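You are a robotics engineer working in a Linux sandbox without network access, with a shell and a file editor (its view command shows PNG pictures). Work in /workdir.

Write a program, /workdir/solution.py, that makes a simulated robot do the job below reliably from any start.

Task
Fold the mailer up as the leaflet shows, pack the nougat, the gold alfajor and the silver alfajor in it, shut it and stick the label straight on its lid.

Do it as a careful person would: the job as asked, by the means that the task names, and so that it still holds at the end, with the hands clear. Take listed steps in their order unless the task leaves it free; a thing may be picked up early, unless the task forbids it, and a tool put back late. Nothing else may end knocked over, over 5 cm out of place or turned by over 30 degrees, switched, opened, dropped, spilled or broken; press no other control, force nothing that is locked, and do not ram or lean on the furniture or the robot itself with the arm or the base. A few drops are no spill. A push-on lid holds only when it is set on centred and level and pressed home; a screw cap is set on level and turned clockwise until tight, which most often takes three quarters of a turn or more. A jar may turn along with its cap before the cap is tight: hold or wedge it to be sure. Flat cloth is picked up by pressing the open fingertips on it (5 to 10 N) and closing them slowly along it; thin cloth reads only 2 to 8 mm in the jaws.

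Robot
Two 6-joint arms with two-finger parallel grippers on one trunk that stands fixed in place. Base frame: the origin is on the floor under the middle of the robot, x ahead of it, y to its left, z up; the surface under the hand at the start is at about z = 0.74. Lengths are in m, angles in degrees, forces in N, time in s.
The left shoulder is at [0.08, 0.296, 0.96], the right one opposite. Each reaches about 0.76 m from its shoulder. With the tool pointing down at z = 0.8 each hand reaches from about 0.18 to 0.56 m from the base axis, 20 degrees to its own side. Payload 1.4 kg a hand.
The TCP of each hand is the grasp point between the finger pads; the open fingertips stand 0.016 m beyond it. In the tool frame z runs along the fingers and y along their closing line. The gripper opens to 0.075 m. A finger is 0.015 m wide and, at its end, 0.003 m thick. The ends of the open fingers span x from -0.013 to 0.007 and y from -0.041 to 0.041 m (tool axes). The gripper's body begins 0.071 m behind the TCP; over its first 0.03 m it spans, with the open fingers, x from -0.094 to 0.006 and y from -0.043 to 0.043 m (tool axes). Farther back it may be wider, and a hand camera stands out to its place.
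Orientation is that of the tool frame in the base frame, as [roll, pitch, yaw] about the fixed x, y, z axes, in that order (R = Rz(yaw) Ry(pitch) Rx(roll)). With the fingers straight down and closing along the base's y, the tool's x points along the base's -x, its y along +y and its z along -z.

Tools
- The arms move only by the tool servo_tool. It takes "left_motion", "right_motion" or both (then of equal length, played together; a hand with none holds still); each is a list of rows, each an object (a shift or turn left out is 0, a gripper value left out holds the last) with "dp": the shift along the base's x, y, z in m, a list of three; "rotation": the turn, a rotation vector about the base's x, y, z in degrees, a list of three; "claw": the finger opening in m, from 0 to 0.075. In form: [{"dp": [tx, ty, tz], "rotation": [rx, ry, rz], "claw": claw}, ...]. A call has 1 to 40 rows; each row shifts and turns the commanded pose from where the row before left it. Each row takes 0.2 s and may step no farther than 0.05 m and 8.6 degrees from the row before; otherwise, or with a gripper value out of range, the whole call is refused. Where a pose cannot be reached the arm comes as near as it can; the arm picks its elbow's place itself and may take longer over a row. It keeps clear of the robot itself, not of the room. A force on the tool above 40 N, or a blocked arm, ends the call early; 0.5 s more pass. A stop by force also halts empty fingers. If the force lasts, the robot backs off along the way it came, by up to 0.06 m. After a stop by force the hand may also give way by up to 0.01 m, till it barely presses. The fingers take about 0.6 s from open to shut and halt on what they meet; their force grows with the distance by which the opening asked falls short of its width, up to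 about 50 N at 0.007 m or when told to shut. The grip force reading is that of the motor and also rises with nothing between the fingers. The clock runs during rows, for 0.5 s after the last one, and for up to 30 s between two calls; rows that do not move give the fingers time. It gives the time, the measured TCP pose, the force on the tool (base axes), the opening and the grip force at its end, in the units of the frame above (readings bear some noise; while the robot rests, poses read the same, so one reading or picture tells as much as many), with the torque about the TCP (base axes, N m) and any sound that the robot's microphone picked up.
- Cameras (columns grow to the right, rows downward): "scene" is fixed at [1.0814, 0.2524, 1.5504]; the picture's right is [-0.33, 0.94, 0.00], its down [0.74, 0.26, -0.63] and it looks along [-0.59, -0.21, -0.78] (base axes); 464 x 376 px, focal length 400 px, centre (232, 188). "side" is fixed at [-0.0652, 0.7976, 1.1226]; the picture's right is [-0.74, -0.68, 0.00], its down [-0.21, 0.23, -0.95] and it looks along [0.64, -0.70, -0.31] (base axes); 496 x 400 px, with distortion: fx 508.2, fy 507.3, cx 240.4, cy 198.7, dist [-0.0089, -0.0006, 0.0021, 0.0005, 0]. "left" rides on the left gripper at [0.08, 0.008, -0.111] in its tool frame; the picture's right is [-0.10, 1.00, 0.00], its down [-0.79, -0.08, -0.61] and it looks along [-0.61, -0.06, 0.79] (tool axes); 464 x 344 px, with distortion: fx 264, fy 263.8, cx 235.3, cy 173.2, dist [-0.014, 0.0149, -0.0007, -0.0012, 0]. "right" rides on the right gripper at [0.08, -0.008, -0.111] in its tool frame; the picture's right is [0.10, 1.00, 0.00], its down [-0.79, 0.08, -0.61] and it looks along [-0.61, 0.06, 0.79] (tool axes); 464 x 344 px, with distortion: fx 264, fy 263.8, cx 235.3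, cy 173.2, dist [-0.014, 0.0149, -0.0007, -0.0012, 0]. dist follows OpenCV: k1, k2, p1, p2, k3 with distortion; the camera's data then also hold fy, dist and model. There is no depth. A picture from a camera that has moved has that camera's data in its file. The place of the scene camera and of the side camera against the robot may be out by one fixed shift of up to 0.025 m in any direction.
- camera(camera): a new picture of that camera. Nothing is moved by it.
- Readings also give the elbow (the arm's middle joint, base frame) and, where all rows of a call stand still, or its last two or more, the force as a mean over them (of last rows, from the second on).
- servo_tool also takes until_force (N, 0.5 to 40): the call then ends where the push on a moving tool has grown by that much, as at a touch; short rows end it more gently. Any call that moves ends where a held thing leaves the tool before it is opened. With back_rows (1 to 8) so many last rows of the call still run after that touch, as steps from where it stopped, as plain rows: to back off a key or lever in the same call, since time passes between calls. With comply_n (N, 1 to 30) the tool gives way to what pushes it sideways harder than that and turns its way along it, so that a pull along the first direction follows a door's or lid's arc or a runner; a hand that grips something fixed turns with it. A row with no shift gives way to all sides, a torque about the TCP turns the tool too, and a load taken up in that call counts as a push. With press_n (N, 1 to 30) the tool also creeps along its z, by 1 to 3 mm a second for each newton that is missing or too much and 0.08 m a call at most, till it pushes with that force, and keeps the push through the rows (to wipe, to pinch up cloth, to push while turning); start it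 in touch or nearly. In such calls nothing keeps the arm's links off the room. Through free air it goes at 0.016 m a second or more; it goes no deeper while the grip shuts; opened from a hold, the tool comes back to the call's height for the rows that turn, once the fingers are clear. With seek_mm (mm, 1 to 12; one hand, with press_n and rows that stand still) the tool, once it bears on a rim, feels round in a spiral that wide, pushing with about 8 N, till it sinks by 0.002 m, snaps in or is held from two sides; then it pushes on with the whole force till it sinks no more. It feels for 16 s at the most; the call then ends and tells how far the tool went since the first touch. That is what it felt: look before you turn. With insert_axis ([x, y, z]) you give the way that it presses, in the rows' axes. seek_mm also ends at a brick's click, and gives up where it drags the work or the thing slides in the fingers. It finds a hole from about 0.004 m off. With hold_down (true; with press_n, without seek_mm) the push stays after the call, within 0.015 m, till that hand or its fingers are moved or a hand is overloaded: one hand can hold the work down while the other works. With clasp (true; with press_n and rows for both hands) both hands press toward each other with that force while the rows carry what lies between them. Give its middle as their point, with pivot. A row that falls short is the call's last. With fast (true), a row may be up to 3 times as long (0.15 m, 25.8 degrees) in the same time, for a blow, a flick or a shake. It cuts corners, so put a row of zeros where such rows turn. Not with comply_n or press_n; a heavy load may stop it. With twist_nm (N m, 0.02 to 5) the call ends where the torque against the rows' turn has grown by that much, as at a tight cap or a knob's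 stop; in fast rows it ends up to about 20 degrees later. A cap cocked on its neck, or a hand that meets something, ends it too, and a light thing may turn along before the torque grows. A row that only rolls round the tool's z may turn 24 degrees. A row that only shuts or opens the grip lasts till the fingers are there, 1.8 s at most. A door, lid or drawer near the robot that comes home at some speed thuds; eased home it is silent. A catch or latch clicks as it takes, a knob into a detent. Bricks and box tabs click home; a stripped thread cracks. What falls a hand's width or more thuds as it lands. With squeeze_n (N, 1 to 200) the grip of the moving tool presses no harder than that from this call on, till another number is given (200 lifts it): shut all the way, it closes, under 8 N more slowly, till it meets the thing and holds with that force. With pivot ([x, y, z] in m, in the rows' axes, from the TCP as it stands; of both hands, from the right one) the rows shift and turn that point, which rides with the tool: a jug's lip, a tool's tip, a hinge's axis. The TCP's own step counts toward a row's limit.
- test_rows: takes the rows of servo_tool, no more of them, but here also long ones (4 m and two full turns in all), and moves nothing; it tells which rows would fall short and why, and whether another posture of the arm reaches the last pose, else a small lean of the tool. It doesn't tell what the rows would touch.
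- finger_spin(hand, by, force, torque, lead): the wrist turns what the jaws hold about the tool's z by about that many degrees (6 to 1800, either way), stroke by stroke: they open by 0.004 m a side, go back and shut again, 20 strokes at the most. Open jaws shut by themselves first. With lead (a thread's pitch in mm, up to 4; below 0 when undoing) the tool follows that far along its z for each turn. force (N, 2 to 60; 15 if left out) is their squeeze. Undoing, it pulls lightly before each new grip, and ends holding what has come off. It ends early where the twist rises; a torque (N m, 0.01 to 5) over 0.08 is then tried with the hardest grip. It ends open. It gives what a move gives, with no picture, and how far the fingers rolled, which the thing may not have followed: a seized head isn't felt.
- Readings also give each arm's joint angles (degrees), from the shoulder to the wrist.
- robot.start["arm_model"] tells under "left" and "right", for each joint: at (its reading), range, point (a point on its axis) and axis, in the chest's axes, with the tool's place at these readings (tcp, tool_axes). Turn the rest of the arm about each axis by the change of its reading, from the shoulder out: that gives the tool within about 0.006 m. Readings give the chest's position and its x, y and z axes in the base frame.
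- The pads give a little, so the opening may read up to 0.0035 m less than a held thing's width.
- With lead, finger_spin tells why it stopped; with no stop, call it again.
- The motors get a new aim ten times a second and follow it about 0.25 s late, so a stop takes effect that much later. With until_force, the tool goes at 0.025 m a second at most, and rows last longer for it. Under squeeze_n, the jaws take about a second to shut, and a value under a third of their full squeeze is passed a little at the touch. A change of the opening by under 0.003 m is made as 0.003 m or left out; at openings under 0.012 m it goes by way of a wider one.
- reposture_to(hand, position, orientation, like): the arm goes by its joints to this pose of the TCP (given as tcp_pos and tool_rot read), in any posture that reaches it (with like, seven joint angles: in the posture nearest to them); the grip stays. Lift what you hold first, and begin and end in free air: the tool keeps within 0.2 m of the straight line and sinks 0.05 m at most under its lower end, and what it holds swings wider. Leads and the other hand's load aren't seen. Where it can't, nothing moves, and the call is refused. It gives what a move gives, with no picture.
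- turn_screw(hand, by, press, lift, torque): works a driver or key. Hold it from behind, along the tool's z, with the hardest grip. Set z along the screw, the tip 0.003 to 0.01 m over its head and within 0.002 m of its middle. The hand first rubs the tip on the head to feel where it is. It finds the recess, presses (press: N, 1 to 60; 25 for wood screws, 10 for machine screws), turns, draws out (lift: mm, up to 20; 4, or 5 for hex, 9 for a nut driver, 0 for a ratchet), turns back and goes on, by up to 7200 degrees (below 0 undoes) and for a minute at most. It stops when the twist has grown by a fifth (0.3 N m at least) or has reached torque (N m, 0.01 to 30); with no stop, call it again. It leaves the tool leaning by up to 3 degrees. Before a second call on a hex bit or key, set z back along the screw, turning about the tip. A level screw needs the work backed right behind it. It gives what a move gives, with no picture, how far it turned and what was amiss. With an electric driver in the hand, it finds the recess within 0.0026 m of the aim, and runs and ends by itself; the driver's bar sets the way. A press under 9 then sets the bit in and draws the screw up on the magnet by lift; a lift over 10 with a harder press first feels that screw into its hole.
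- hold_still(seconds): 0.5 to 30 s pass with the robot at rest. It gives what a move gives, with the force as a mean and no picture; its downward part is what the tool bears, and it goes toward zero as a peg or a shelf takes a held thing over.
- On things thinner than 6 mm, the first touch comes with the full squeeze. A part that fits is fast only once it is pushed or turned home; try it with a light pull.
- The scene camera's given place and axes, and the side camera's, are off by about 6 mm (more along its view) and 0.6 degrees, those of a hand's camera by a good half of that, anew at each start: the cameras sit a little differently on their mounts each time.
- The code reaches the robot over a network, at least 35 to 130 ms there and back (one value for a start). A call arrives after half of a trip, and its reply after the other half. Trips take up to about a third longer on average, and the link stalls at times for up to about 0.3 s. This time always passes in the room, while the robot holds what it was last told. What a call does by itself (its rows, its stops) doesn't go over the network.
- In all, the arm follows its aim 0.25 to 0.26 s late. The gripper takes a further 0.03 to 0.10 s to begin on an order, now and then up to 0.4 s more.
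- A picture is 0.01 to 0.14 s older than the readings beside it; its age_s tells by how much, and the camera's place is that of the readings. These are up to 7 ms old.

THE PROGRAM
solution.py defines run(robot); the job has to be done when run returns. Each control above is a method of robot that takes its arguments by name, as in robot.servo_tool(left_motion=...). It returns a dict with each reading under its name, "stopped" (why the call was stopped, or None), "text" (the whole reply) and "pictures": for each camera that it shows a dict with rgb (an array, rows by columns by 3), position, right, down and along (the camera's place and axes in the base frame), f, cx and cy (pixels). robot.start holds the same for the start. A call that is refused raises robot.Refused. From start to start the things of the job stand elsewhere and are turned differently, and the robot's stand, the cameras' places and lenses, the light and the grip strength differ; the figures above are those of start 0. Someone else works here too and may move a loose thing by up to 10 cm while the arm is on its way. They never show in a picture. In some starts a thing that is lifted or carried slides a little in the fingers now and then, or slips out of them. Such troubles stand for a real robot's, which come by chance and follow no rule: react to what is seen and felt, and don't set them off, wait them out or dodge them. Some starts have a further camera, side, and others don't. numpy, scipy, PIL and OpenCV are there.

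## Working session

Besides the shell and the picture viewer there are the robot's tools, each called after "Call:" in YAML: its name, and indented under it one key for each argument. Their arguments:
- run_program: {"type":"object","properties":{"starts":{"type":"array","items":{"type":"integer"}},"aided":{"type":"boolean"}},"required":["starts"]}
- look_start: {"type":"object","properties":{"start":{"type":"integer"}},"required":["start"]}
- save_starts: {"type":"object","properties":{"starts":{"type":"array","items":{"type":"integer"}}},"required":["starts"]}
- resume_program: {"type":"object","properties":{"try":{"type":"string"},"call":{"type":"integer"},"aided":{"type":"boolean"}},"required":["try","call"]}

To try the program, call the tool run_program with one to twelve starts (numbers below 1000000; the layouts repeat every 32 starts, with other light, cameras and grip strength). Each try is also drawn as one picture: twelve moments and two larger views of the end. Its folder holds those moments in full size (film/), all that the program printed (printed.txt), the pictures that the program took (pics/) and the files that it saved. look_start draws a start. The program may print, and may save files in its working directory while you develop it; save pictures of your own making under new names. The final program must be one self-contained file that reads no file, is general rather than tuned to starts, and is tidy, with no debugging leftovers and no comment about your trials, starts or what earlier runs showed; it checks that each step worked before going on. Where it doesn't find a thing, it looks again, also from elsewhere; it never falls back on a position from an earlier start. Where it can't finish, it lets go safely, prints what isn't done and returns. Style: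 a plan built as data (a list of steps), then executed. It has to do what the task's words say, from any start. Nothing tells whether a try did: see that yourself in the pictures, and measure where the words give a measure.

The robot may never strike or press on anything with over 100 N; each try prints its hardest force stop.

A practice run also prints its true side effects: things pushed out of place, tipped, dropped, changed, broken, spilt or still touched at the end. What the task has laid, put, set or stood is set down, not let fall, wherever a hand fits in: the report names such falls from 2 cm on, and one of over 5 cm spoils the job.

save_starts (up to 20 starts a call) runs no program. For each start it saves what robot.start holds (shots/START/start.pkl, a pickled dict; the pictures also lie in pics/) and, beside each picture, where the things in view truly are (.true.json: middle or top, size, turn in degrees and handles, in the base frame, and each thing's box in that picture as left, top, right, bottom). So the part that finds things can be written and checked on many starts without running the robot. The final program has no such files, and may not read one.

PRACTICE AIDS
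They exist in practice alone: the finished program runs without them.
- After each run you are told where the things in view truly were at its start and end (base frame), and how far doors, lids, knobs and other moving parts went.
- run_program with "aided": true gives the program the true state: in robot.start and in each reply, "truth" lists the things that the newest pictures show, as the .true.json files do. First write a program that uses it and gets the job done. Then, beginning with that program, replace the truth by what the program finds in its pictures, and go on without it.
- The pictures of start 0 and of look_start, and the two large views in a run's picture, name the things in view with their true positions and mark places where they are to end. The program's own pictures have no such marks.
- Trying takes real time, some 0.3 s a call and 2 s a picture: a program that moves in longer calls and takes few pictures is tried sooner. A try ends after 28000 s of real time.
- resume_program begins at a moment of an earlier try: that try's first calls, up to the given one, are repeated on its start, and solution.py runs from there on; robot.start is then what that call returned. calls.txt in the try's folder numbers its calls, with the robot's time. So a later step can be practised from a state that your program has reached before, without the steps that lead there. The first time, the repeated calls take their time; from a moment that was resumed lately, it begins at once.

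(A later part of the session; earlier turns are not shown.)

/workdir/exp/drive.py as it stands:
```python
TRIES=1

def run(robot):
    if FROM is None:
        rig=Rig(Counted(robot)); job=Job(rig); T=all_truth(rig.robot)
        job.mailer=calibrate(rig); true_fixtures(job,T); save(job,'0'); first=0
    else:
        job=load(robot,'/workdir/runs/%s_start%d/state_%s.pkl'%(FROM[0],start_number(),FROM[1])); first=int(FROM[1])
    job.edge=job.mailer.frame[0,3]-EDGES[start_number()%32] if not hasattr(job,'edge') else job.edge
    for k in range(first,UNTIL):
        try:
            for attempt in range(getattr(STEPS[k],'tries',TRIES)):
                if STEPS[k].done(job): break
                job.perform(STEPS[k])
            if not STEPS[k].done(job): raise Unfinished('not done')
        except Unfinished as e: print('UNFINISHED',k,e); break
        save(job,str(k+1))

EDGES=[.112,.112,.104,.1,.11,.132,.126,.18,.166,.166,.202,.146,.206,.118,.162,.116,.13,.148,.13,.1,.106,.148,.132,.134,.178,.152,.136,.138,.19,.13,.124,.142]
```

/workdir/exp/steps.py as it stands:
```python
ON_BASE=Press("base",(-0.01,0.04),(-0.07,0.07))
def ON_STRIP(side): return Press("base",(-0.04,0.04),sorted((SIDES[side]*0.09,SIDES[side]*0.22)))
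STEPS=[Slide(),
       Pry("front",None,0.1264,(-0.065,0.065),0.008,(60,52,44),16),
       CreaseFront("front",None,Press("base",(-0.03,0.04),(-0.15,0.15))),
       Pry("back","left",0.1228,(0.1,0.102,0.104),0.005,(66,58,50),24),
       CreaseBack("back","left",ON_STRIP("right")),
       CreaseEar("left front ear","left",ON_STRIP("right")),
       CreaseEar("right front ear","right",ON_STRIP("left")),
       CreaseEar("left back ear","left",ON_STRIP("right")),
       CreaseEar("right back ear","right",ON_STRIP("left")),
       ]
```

```bash
cd /workdir; ls; wc -l src/*.py devhead.py dev.py exp/*.py; cat build.sh go.sh
```

```text
build.sh
dev.py
devhead.py
exp
go.sh
lay.py
mont.py
pics
runs
shots
solution.py
src
start0
up.py
v
   187 src/a_geom.py
   143 src/b_model.py
   314 src/c_vision.py
   280 src/d_robot.py
   100 src/e_calib.py
   175 src/f_plan.py
    87 src/g_job.py
   334 src/h_fold.py
   103 devhead.py
    28 dev.py
    21 exp/body.py
    53 exp/body2.py
    24 exp/body3.py
    11 exp/cal.py
    19 exp/cal1.py
    34 exp/cal2.py
    21 exp/col.py
    19 exp/drive.py
    13 exp/edge.py
     8 exp/find1.py
    17 exp/finger.py
    43 exp/finger2.py
    23 exp/grip.py
    22 exp/ident.py
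    21 exp/ident_a.py
    21 exp/ident_b.py
    17 exp/offline.py
    65 exp/outline.py
    19 exp/p1.py
    27 exp/p2.py
    40 exp/p3.py
    36 exp/p4.py
    10 exp/p5.py
    17 exp/p6.py
    29 exp/p7.py
    20 exp/p8.py
    24 exp/p9.py
    44 exp/servo1.py
    12 exp/steps.py
    16 exp/top.py
  2497 total
#!/bin/bash
# build.sh exp/x.py : dev build
cd /workdir; cat src/*.py devhead.py "$@" > solution.py; python3 -c "import ast;ast.parse(open('solution.py').read())"
#!/bin/bash
# go.sh UNTIL [RUN STATE] : build the driver
cd /workdir
if [ -z "$2" ]; then echo "FROM=None; UNTIL=$1" > /tmp/cfg.py; else echo "FROM=('$2','$3'); UNTIL=$1" > /tmp/cfg.py; grep -H "== saved $3 " runs/$2_start*/printed.txt; fi
./build.sh exp/steps.py /tmp/cfg.py exp/drive.py
```

```bash
cd /workdir; cat src/a_geom.py src/b_model.py src/d_robot.py
```

```text
import copy
import math

import cv2
import numpy as np
from scipy.optimize import least_squares
from scipy.spatial.transform import Rotation

# ---------------------------------------------------------------- geometry

EX, EY, EZ = np.eye(3)


def vec(*a):
    return np.array(a, float)


def unit(v):
    v = np.asarray(v, float)
    return v / max(np.linalg.norm(v), 1e-12)


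def skew(v):
    return np.array([[0, -v[2], v[1]], [v[2], 0, -v[0]], [-v[1], v[0], 0]])


def rot_exp(v):
    """Rotation matrix of a rotation vector in radians."""
    angle = math.sqrt(v[0] * v[0] + v[1] * v[1] + v[2] * v[2])
    if angle < 1e-12:
        return np.eye(3)
    k = skew(v) / angle
    return np.eye(3) + math.sin(angle) * k + (1 - math.cos(angle)) * (k @ k)


def rot_log(r):
    return cv2.Rodrigues(np.ascontiguousarray(r))[0].ravel() if np.trace(r) < 2.99 else \
        0.5 * vec(r[2, 1] - r[1, 2], r[0, 2] - r[2, 0], r[1, 0] - r[0, 1])


def rot(axis, degrees):
    """Rotation about an axis, or an array of them for an array of angles."""
    k, angle = skew(unit(axis)), np.radians(degrees)[..., None, None]
    return np.eye(3) + np.sin(angle) * k + (1 - np.cos(angle)) * (k @ k)


def turned(r, v):
    return (r @ np.asarray(v, float)[..., None])[..., 0]


def pose(p=(0, 0, 0), r=np.eye(3)):
    """A pose from a place and axes, or an array of poses from arrays of them."""
    p = np.asarray(p, float)
    t = np.zeros(np.broadcast_shapes(p.shape[:-1], r.shape[:-2]) + (4, 4))
    t[..., :3, :3], t[..., :3, 3], t[..., 3, 3] = r, p, 1
    return t


def inv(t):
    return pose(-t[:3, :3].T @ t[:3, 3], t[:3, :3].T)


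def apply(t, points):
    return np.asarray(points, float) @ t[:3, :3].T + t[:3, 3]


def turn_about(point, axis, degrees):
    r = rot(axis, degrees)
    return pose(point - turned(r, point), r)


def gap(a, b):
    """Shift and rotation vector that lead from pose a to pose b."""
    return np.r_[b[:3, 3] - a[:3, 3], rot_log(b[:3, :3] @ a[:3, :3].T)]


def nudge(t, d):
    return pose(t[:3, 3] + d[:3], rot_exp(d[3:]) @ t[:3, :3])


def yaw_of(t):
    return math.degrees(math.atan2(t[1, 0], t[0, 0]))


def wrap(degrees, period=360.0):
    return (degrees + period / 2) % period - period / 2


DOWN = np.diag([-1.0, 1.0, -1.0])


class Chain:
    """Kinematics of one arm, from the model that the robot gives; angles in radians."""

    JOINTS = [0, 1, 3, 4, 5, 6]

    def __init__(self, model, chest):
        self.at = np.radians(model["at"])[self.JOINTS]
        self.low, self.high = np.radians(model["range"])[self.JOINTS].T
        self.points = np.array(model["point"])[self.JOINTS] + chest
        self.axes = np.array([unit(a) for a in np.array(model["axis"])[self.JOINTS]])
        u, _, vt = np.linalg.svd(np.array(model["tool_axes"]).T)
        self.tool = pose(np.array(model["tcp"]) + chest, u @ vt)
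        wrist = self.points[5] + self.axes[5] * ((self.points[4] - self.points[5]) @ self.axes[5])
        self.wrist = apply(inv(self.tool), wrist)
        self.bones = np.linalg.norm(np.diff([*self.points[1:4], wrist], axis=0), axis=1)
        self.sense = np.where([1, 0, 0, 0, 1, 1], -self.axes[0, 2], 1)
        self.zero = np.zeros(6)
        self.zero = self.at - self.postures(self.tool)[0]

    def postures(self, tools):
        """Joint angles for an array of poses, with the places of shoulder, elbow and both wrist joints.
        Beyond the arm's reach the elbow's angle goes on falling."""
        x, y, z = np.moveaxis(tools[..., :3, :3], -1, 0)
        wrist = tools[..., :3, 3] + turned(tools[..., :3, :3], self.wrist)
        azimuth = np.arctan2(wrist[..., 1] - self.points[0, 1], wrist[..., 0] - self.points[0, 0])
        ahead = np.stack([np.cos(azimuth), np.sin(azimuth), 0 * azimuth], -1)
        aside = np.cross(EZ, ahead)
        pitch = np.arctan2((z * ahead).sum(-1), -z[..., 2])
        along = ahead * np.sin(pitch)[..., None] - EZ * np.cos(pitch)[..., None]
        shoulder = self.points[0] * (1, 1, 0) + EZ * self.points[1, 2] + ahead * np.linalg.norm((self.points[1] - self.points[0])[:2])
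        upper, fore, short = self.bones
        span = wrist - short * along - shoulder
        cosine = ((span ** 2).sum(-1) - upper ** 2 - fore ** 2) / (2 * upper * fore)
        bend = np.arccos(np.clip(cosine, -1, 1))
        rise = np.arctan2((span * ahead).sum(-1), span[..., 2]) - np.arctan2(fore * np.sin(bend), upper + fore * np.cos(bend))
        elbow = shoulder + upper * (ahead * np.sin(rise)[..., None] + EZ * np.cos(rise)[..., None])
        fifth = np.cross(along, aside)
        q = np.stack([-azimuth, rise, bend - 6 * np.maximum(cosine - 1, 0), np.pi - pitch - rise - bend,
                      np.arcsin(np.clip((z * aside).sum(-1), -1, 1)), np.arctan2(-(fifth * y).sum(-1), -(fifth * x).sum(-1))], -1)
        return q * self.sense + self.zero, np.stack([shoulder, elbow, shoulder + span, wrist], -2)

    def tools(self, q):
        """The tool's poses for an array of joint angles."""
        out = self.tool
        for i in reversed(range(6)):
            out = turn_about(self.points[i], self.axes[i], np.degrees(q[..., i] - self.at[i])) @ out
        return out

    def frames(self, q):
        """Point and axis of each joint, and the tool's pose."""
        r, t = np.eye(3), np.zeros(3)
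        points, axes = np.empty((6, 3)), np.empty((6, 3))
        for i in range(6):
            points[i], axes[i] = r @ self.points[i] + t, r @ self.axes[i]
            step = rot_exp(self.axes[i] * (q[i] - self.at[i]))
            t = t + r @ (self.points[i] - step @ self.points[i])
            r = r @ step
        return points, axes, pose(t, r) @ self.tool

    def forward(self, q):
        return self.frames(q)[2]

    def jacobian(self, q):
        points, axes, tool = self.frames(q)
        return np.vstack([np.cross(axes, tool[:3, 3] - points).T, axes.T]), tool

    def load(self, q):
        """The torque of the arm's own weight about each joint, in N m."""
        points, axes, tool = self.frames(q)
        centres = [(points[1] + points[2]) / 2, (points[2] + points[3]) / 2, points[4], points[5], apply(tool, (-0.04, 0, -0.1))]
        weights = 9.81 * vec(1.47, 0.98, 0.47, 0.4, 0.7)
        torque = np.zeros(6)
        for j in range(1, 6):
            arm = weights[j - 1:] @ (centres[j - 1:] - points[j])
            torque[j] = arm[0] * axes[j, 1] - arm[1] * axes[j, 0]
        return torque

    def inverse(self, target, q, limits=(-np.inf, np.inf), rounds=40):
        """Joint angles nearest to the target pose, and what is left of the way in m."""
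        weight = vec(1, 1, 1, 0.2, 0.2, 0.2)
        q = np.array(q, float)
        for _ in range(rounds):
            jac, tool = self.jacobian(q)
            error = gap(tool, target) * weight
            if np.linalg.norm(error) < 2e-5:
                break
            jac = jac * weight[:, None]
            step = np.linalg.solve(jac.T @ jac + 1e-4 * np.eye(6), jac.T @ error)
            pinned = (q + step < limits[0]) & (q <= limits[0]) | (q + step > limits[1]) & (q >= limits[1])
            if pinned.any():
                jac = jac * ~pinned
                step = np.linalg.solve(jac.T @ jac + 1e-4 * np.eye(6), jac.T @ error)
            q = np.clip(q + step / max(1.0, np.abs(step).max() / 0.4), *limits)
            if np.abs(step).max() < 1e-5:
                break
        return q, float(np.linalg.norm(error))


# ---------------------------------------------------------------- the mailer's shape
# Its frame: origin in the middle of the base, x toward the lid, y to the left, z up.

CARD = 0.003
HALF_DEPTH, HALF_WIDTH, HEIGHT = 0.054, 0.0833, 0.0727
LID_HINGE, FLAP_HINGE = HALF_DEPTH + HEIGHT, 0.2311
SIDES = {"left": 1, "right": -1}


def blank_panels():
    """Each panel of the flat blank: parent, a point of its crease, the way it extends, outline."""

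    def mirrored(half):
        return half + [(u, -v) for u, v in reversed(half) if v]

    slot = [(0.0175, 0.074), (0.0395, 0.074), (0.0395, 0.0785), (0.0175, 0.0785)]
    ear = [(0.0565, 0.080), (0.1245, 0.080), (0.1228, 0.105), (0.110, 0.1288), (0.061, 0.1288), (0.0572, 0.125)]
    inner = [(0.052, 0.1631), (0.0505, 0.2335), (0.038, 0.2335), (0.037, 0.2375), (0.020, 0.2375), (0.019, 0.2335)]
    wing = [(0.128, 0.0723), (0.226, 0.0723), (0.203, 0.135), (0.173, 0.135), (0.160, 0.126), (0.148, 0.114),
            (0.139, 0.102), (0.133, 0.090)]
    panels = {
        "base": (None, (0, 0), (1, 0), mirrored([(-HALF_DEPTH, HALF_WIDTH), (HALF_DEPTH, HALF_WIDTH)])),
        "front": ("base", (-HALF_DEPTH, 0), (-1, 0), mirrored(
            [(-0.1155, 0), (-0.1185, 0.0078), (-0.1264, 0.011), (-0.1264, 0.080), (-HALF_DEPTH, 0.080)])),
        "back": ("base", (HALF_DEPTH, 0), (1, 0), mirrored([(HALF_DEPTH, 0.080), (LID_HINGE, 0.080)])),
        "lid": ("back", (LID_HINGE, 0), (1, 0), mirrored([(LID_HINGE, 0.0723), (FLAP_HINGE, 0.0723)])),
        "flap": ("lid", (FLAP_HINGE, 0), (1, 0), mirrored(
            [(FLAP_HINGE, 0.0665), (0.278, 0.0665), (0.288, 0.0638), (0.295, 0.0565), (0.2977, 0.0465)])),
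    }
    holes = []
    for side, s in SIDES.items():
        parts = {
            "front ear": ("front", 0.080, [(-u, v) for u, v in ear]),
            "back ear": ("back", 0.080, ear),
            "outer": ("base", HALF_WIDTH, [(-0.0555, HALF_WIDTH), (0.0555, HALF_WIDTH), (0.0555, 0.1563), (-0.0555, 0.1563)]),
            "top": (side + " outer", 0.1563, [(-0.052, 0.1563), (0.052, 0.1563), (0.052, 0.1631), (-0.052, 0.1631)]),
            "inner": (side + " top", 0.1631, inner + [(-u, v) for u, v in reversed(inner)]),
            "wing": ("lid", 0.0723, wing),
        }
        for part, (parent, crease, outline) in parts.items():
            panels[side + " " + part] = (parent, (0, s * crease), (0, s), [(u, s * v) for u, v in outline])
        holes += [[(k * u, s * v) for u, v in slot] for k in (1, -1)]
    return panels, holes


PANELS, SLOTS = blank_panels()
NAMES = list(PANELS)
INDEX = {name: i for i, name in enumerate(NAMES)}
PARENT = [INDEX.get(PANELS[n][0], -1) for n in NAMES]
OUTLINES = [np.array([corner + (0,) for corner in PANELS[n][3]], float) for n in NAMES]
CREASE_POINT = np.array([PANELS[n][1] + (0,) for n in NAMES], float)
CREASE_AXIS = np.array([np.cross(PANELS[n][2] + (0,), EZ) for n in NAMES])


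def carried_by():
    """[i, j] tells whether folding crease j moves panel i."""
    table = np.zeros((len(NAMES), len(NAMES)), bool)
    for i in range(len(NAMES)):
        j = i
        while j > 0:
            table[i, j] = True
            j = PARENT[j]
    return table


CARRIED = carried_by()
MAP_ORIGIN, MAP_STEP = vec(-0.135, -0.245), 0.0005


def panel_map():
    """The flat blank as a raster of panel numbers, -1 beside it."""
    image = np.full((981, 881), 255, np.uint8)
    for value, outline in [(i, PANELS[n][3]) for i, n in enumerate(NAMES)] + [(255, s) for s in SLOTS]:
        cv2.fillPoly(image, [np.round((np.array(outline) - MAP_ORIGIN) / MAP_STEP * 8).astype(np.int32)], value, shift=3)
    return image.astype(np.int8)


PANEL_MAP = panel_map()


def outline_samples(step=0.004):
    """Points along every panel's outline: panel number, point and outward normal in the flat blank."""
    owner, points, normals = [], [], []
    for i, outline, inward in [(i, PANELS[n][3], 1) for i, n in enumerate(NAMES)] + [(0, s, -1) for s in SLOTS]:
        corners = np.array(outline)
        following = np.roll(corners, -1, 0)
        sense = inward * np.sign(np.sum(corners[:, 0] * following[:, 1] - corners[:, 1] * following[:, 0]))
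        for a, b in zip(corners, following):
            count = int(np.linalg.norm(b - a) / step)
            along = unit(b - a)
            for k in range(count):
                owner.append(i)
                points.append([*(a + (b - a) * (k + 0.5) / count), 0])
                normals.append([sense * along[1], -sense * along[0], 0])
    return np.array(owner), np.array(points), np.array(normals)


EDGE_OWNER, EDGE_POINT, EDGE_NORMAL = outline_samples()


class Mailer:
    """Where the mailer is and how far each crease is folded, in degrees."""

    def __init__(self, frame, angles=None):
        self.frame = frame
        self.angles = np.zeros(len(NAMES)) if angles is None else np.array(angles, float)

    def __getitem__(self, name):
        return self.angles[INDEX[name]]

    def folded(self, changes):
        other = Mailer(self.frame.copy(), self.angles)
        for name, angle in changes.items():
            other.angles[INDEX[name]] = angle
        return other

    def moved(self, motion):
        return Mailer(motion @ self.frame, self.angles)

    def poses(self):
        """For each panel, the transform from the flat blank into the base frame."""
        out = [self.frame]
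        for i in range(1, len(NAMES)):
            out.append(out[PARENT[i]] @ turn_about(CREASE_POINT[i], CREASE_AXIS[i], self.angles[i]))
        return np.array(out)

    def point(self, panel, u, v, w=0.0):
        return apply(self.poses()[INDEX[panel]], (u, v, w))


def cast(poses, eye, targets):
    """For rays from the eye through the targets: the first panel met (-1 for none) and how far along."""
    first, reach = np.full(len(targets), -1), np.full(len(targets), np.inf)
    for i, panel in enumerate(poses):
        origin = (eye - panel[:3, 3]) @ panel[:3, :3]
        rays = (targets - eye) @ panel[:3, :3]
        t = -origin[2] / np.where(np.abs(rays[:, 2]) < 1e-9, 1e-9, rays[:, 2])
        cell = np.clip(np.round((origin[:2] + t[:, None] * rays[:, :2] - MAP_ORIGIN) / MAP_STEP), 0, (880, 980)).astype(int)
        hit = (PANEL_MAP[cell[:, 1], cell[:, 0]] == i) & (t > 0) & (t < reach)
        first[hit], reach[hit] = i, t[hit]
    return first, reach


# ---------------------------------------------------------------- the robot

TABLE = 0.74
TIP = 0.016
FRICTION = np.radians([0.41, 0.32, 0.48, 1.0, 0.92, 0.93])
FRICTION_PER_LOAD = np.radians([0, 0.14, 0.13, 0.14, 0, 0])
SCATTER = np.radians([0.12, 0.2, 0.3, 0.3, 0.15, 0.15])
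BACKLASH = np.radians([0.13, 0.10, 0.06, 0.17, 0.12, 0.14])
STIFFNESS = vec(80, 80, 80, 10, 10, 10)
ROW_TIME = 0.2


class Unfinished(Exception):
    """A step could not be done."""


class Stop:
    """A point of a hand's path: its pose, its jaw opening, the force that it exerts at a spot of the tool,
    and what its fingers may touch. The pose may be an array of candidates."""

    def __init__(self, tool, claw=None, force=(0, 0, 0), touch=(), spot=(0, 0, TIP)):
        self.tool, self.claw, self.force, self.touch, self.spot = tool, claw, np.asarray(force, float), touch, spot

    def load(self):
        return np.r_[self.force, self.spot]

    def but(self, shift=(0, 0, 0), **changes):
        other = copy.copy(self)
        other.__dict__.update(changes)
        other.tool = pose(other.tool[..., :3, 3] + shift, other.tool[..., :3, :3])
        return other

    def carried(self, motion):
        return self.but(tool=motion @ self.tool)

    def back(self, distance):
        """Drawn back along the fingers, without force."""
        return self.but(self.tool[..., :3, 2] * -distance, force=np.zeros(3))


class Hand:
    """One arm: what its motors read, where it was told to be, and where its tool truly is."""

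    def __init__(self, name, start):
        self.name, self.side = name, SIDES[name]
        self.chain = Chain(start["arm_model"][name], np.array(start["chest position"]))
        self.offset = np.zeros(6)
        self.lean = np.zeros(6)
        self.habit = np.tile([1.0, 0.0], (6, 1))
        self.habit_doubt = np.tile(np.diag([0.15, math.radians(0.25)]) ** 2, (6, 1, 1))
        self.calibrated = False
        self.read(start)
        self.aim = self.reading.copy()
        self.goal = self.tool()
        self.claw, self.load = self.opening, np.zeros(6)
        self.mount = self.nominal_mount = inv(self.reading) @ View(start["pictures"][name]).given

    def read(self, reply):
        name = self.name
        turn = Rotation.from_euler("xyz", reply[name + "_tool_rot"], degrees=True).as_matrix()
        self.reading = pose(reply[name + "_tcp_pos"], turn)
        self.motor = self.chain.inverse(self.reading, np.radians(reply[name + "_joint angles"])[Chain.JOINTS], rounds=3)[0]
        self.opening = float(reply[name + "_grip_width"])
        self.wrench = np.r_[reply[name + "_contact_force"], reply[name + "_torque"]]

    def joints(self):
        return self.motor + self.offset - BACKLASH * self.lean

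    def tool(self):
        return self.chain.forward(self.joints())

    def limits(self, spare=0.0):
        low = self.chain.low + self.offset + 0.035
        low[2] = max(low[2], math.radians(21))
        return low + spare, self.chain.high + self.offset - 0.035 - spare

    def solve(self, target, seed=None, spare=0.0):
        """True joint angles for a pose, and by how much it is missed; spare keeps them off their limits."""
        limits = self.limits(spare)
        return self.chain.inverse(target, np.clip(self.chain.postures(target)[0], *limits) if seed is None else seed, limits)

    def band(self, q):
        return FRICTION + FRICTION_PER_LOAD * np.abs(self.chain.load(q))

    def lead(self, q, lean):
        """How far a command has to be ahead of the motors to keep them going that way."""
        return self.habit[:, 0] * self.band(q) * lean + self.habit[:, 1]

    def asked(self):
        return self.chain.inverse(self.aim, self.motor)[0]

    def learn(self, moved):
        """Adapts the friction's size and bias to how far the joints trail after a move through free air."""
        miss = self.asked() - self.motor - self.lead(self.motor, self.lean)
        for j, band in enumerate(self.band(self.motor)):
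            if moved[j] and abs(miss[j]) < 0.02:
                slope = vec(band * self.lean[j], 1)
                spread = self.habit_doubt[j] @ slope
                gain = spread / (slope @ spread + SCATTER[j] ** 2)
                self.habit[j] += gain * miss[j]
                self.habit_doubt[j] -= 0.9 * np.outer(gain, spread)

    def held(self):
        """The stop at which the hand was last told to stay."""
        return Stop(self.goal, self.claw, self.load[:3], spot=self.load[3:])

    def command(self, q, lean, load):
        """The pose to ask for, so that the joints rest at q when they come from the side of lean and exert the load."""
        jac, tool = self.chain.jacobian(q)
        torques = jac.T @ np.r_[load[:3], np.cross(tool[:3, :3] @ load[3:], load[:3])]
        wanted = q - self.offset + BACKLASH * lean + self.lead(q, lean) + torques / STIFFNESS
        return self.chain.forward(np.clip(wanted, self.chain.low + 0.006, self.chain.high - 0.006))

    def push(self):
        """The force that the tool exerts, as far as the joints' lag shows it while they move."""
        torque = STIFFNESS * (self.asked() - self.motor - self.lead(self.motor, self.lean))
        weight = 1 / (STIFFNESS * SCATTER)
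        return np.linalg.lstsq(self.chain.jacobian(self.motor)[0][:3].T * weight[:, None], torque * weight, rcond=None)[0]


def between(a, b, share):
    return nudge(a, gap(a, b) * share)


class Rig:
    """Moves the hands along paths of true tool poses and takes pictures whose poses are corrected."""

    def __init__(self, robot):
        self.robot = robot
        self.hands = {name: Hand(name, robot.start) for name in SIDES}
        self.left, self.right = self.hands["left"], self.hands["right"]
        self.fixed = [name for name in ("scene", "side") if name in robot.start["pictures"]]
        self.fixed_pose = {}
        self.card_green = {}
        self.reply = robot.start

    def take(self, reply):
        self.reply = reply
        for hand in self.hands.values():
            hand.read(reply)
        return reply

    def play(self, commands, claws=None, **options):
        """Sends commanded poses, one a row, as many for each hand. Tells whether all rows ran."""
        rows = {hand: [] for hand in commands}
        last = {hand: hand.aim for hand in commands}
        for k in range(len(next(iter(commands.values())))):
            steps = {hand: gap(last[hand], poses[k]) for hand, poses in commands.items()}
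            parts = int(max(max(np.linalg.norm(d[:3]) / 0.048, np.linalg.norm(d[3:]) / 0.145) for d in steps.values())) + 1
            for hand, d in steps.items():
                for _ in range(parts):
                    row = {"dp": (d[:3] / parts).tolist(), "rotation": np.degrees(d[3:] / parts).tolist()}
                    if claws and hand in claws:
                        hand.claw = row["claw"] = float(np.clip(claws[hand][k], 0, 0.075))
                    rows[hand].append(row)
                last[hand] = commands[hand][k]
        count = len(next(iter(rows.values())))
        for first in range(0, count, 40):
            motions = {hand.name + "_motion": part[first:first + 40] for hand, part in rows.items()}
            reply = self.take(self.robot.servo_tool(**motions, **options))
            if reply["stopped"] or "out of reach" in reply["text"]:
                trace("cut short", reply["stopped"], [line for line in reply["text"].split("\n") if "reach" in line])  #dev
                for hand in commands:
                    self.anchor(hand)
                return False
        for hand in commands:
            hand.aim = last[hand]
        return True

    def anchor(self, hand):
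        """Commands the pose where the hand is, after a call that ended at an unknown point of its rows."""
        hand.aim, hand.goal, hand.load = hand.reading.copy(), hand.tool(), np.zeros(6)
        turn = Rotation.from_matrix(hand.aim[:3, :3]).as_euler("xyz", degrees=True)
        self.take(self.robot.reposture_to(hand=hand.name, position=hand.aim[:3, 3].tolist(), orientation=turn.tolist()))

    def follow(self, tracks, rest=1, jaws=True, **options):
        """Runs tracks of rows (true joint angles, opening, load), leading each joint by its friction."""
        commands, claws = {}, {}
        for hand, track in tracks.items():
            track = track + track[-1:] * rest
            lean, before, commands[hand] = hand.lean.copy(), hand.joints(), []
            for q, _, load in track:
                moving = np.abs(q - before) > 0.002
                lean = np.where(moving, np.sign(q - before), lean)
                before = np.where(moving, q, before)
                commands[hand].append(hand.command(q, lean, load))
            claws[hand] = [claw for _, claw, _ in track]
            hand.lean, hand.goal, hand.load = lean, hand.chain.forward(track[-1][0]), track[-1][2]
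        return self.play(commands, claws if jaws else None, **options)

    def move(self, paths, speed=0.12, free=False, **options):
        """Takes each hand through its stops: on straight lines, or by its joints where free."""
        paths = {hand: path if isinstance(path, list) else [path] for hand, path in paths.items()}
        legs = max(len(path) for path in paths.values())
        tracks = {hand: [] for hand in paths}
        at = {}
        for hand in paths:
            begin = hand.held() if hand.load[:3].any() else Stop(hand.tool(), hand.claw)
            at[hand] = (begin, hand.solve(begin.tool, hand.joints())[0])
        for leg in range(legs):
            ends, count = {}, 1
            for hand, path in paths.items():
                (begin, q), end = at[hand], path[min(leg, len(path) - 1)]
                q_end, miss = hand.solve(end.tool, None if free else q)
                if miss > 0.002:  #dev
                    trace("miss", hand.name, round(miss, 4), np.degrees(q_end).round())  #dev
                ends[hand] = (end.but(claw=begin.claw if end.claw is None else end.claw), q_end)
                way = gap(begin.tool, end.tool)
                way = max(np.linalg.norm(way[:3]), 0.2 * np.linalg.norm(way[3:]), 0.2 * np.abs(q_end - q).max())
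                count = max(count, math.ceil(way / (speed * ROW_TIME)), math.ceil(np.linalg.norm(end.force - begin.force) / 4))
            shares = np.arange(1, count + 1) / count
            if leg == legs - 1 and speed > 0.05:
                shares = np.r_[shares[:-1], 1 - 0.45 / count, 1 - 0.12 / count, 1]
            for hand in paths:
                (begin, q), (end, q_end) = at[hand], ends[hand]
                for share in shares:
                    q = at[hand][1] + (q_end - at[hand][1]) * share if free else hand.solve(between(begin.tool, end.tool, share), q)[0]
                    tracks[hand].append((q, begin.claw + (end.claw - begin.claw) * share, begin.load() + (end.load() - begin.load()) * share))
                at[hand] = (end, q)
        done = self.follow(tracks, **options)
        if done and free:
            for hand, track in tracks.items():
                hand.learn(np.abs(track[-1][0] - track[-6:][0][0]) > 0.03)
        return done

    def grip(self, hand, opening, **options):
        """Moves the jaws alone."""
        self.play({hand: [hand.aim] * 3}, {hand: [opening] * 3}, **options)

    def wait(self, seconds):
        self.take(self.robot.hold_still(seconds=seconds))

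    def settle(self, hands, within=0.001, tries=3):
        """Corrects what friction has left between the hands and their goals."""
        for _ in range(tries):
            off = [h for h in hands if np.linalg.norm(gap(h.tool(), h.goal)[:3]) > within]
            if not off:
                return
            commands = {}
            for hand in off:
                error = hand.solve(hand.goal, hand.joints())[0] - hand.joints()
                wrong = np.abs(error) > 0.0015
                turning = wrong & (error * hand.lean <= 0)
                hand.lean = np.where(turning, np.sign(error), hand.lean)
                lead, needed = hand.asked() - hand.motor, hand.lead(hand.motor, hand.lean)
                lead = np.where(turning, needed + 2 * BACKLASH * hand.lean, np.where(wrong, (lead + needed) / 2, lead))
                wanted = np.clip(hand.motor + lead + error * wrong, hand.chain.low + 0.006, hand.chain.high - 0.006)
                commands[hand] = [hand.chain.forward(wanted)] * 2
            self.play(commands)

    def view(self, name, picture=None):
        """A picture from a camera, with its best known pose and the robot marked as hiding what it covers."""
        view = View(picture or self.robot.camera(camera=name)["pictures"][name])
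        own = self.hands.get(name)
        if own:
            view.motor, view.lean = own.motor.copy(), own.lean.copy()
            points, axes, tool = own.chain.frames(own.joints())
            camera = tool @ own.mount
            jac = np.vstack([np.cross(axes, camera[:3, 3] - points).T, axes.T])
            doubt = np.radians([0.12, 0.12, 0.15, 0.2, 0.2, 0.25] if own.calibrated else [1.5, 1.5, 1.5, 2, 2, 4])
            floor = [0.0005] * 3 + [0.001] * 3 if own.calibrated else [0.004] * 3 + [0.005] * 3
            view.expect(camera, jac @ np.diag(doubt ** 2) @ jac.T + np.diag(floor) ** 2)
        elif name in self.fixed_pose:
            view.expect(*self.fixed_pose[name])
        for hand in self.hands.values():
            points, _, tool = hand.chain.frames(hand.joints())
            exact = hand.calibrated and (own or name in self.fixed_pose)
            margin = 0.003 if exact and hand is own else 0.006 if exact or hand is own else 0.015
            for piece in gripper_pieces(hand.opening)[:-3 if hand is own else None]:
                view.hide(apply(tool, piece), margin)
            if hand is not own:
                for a, b in ((1, 2), (2, 3), (3, 5), (4, 5)):
                    view.hide(np.array([points[a], points[b], points[b] + 1e-3]), 0.045)
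        if name not in self.card_green and card_colour(view) is not None:
            self.card_green[name] = card_colour(view)
        view.card_green = self.card_green.get(name, view.card_green)
        view.name = name
        return view
```

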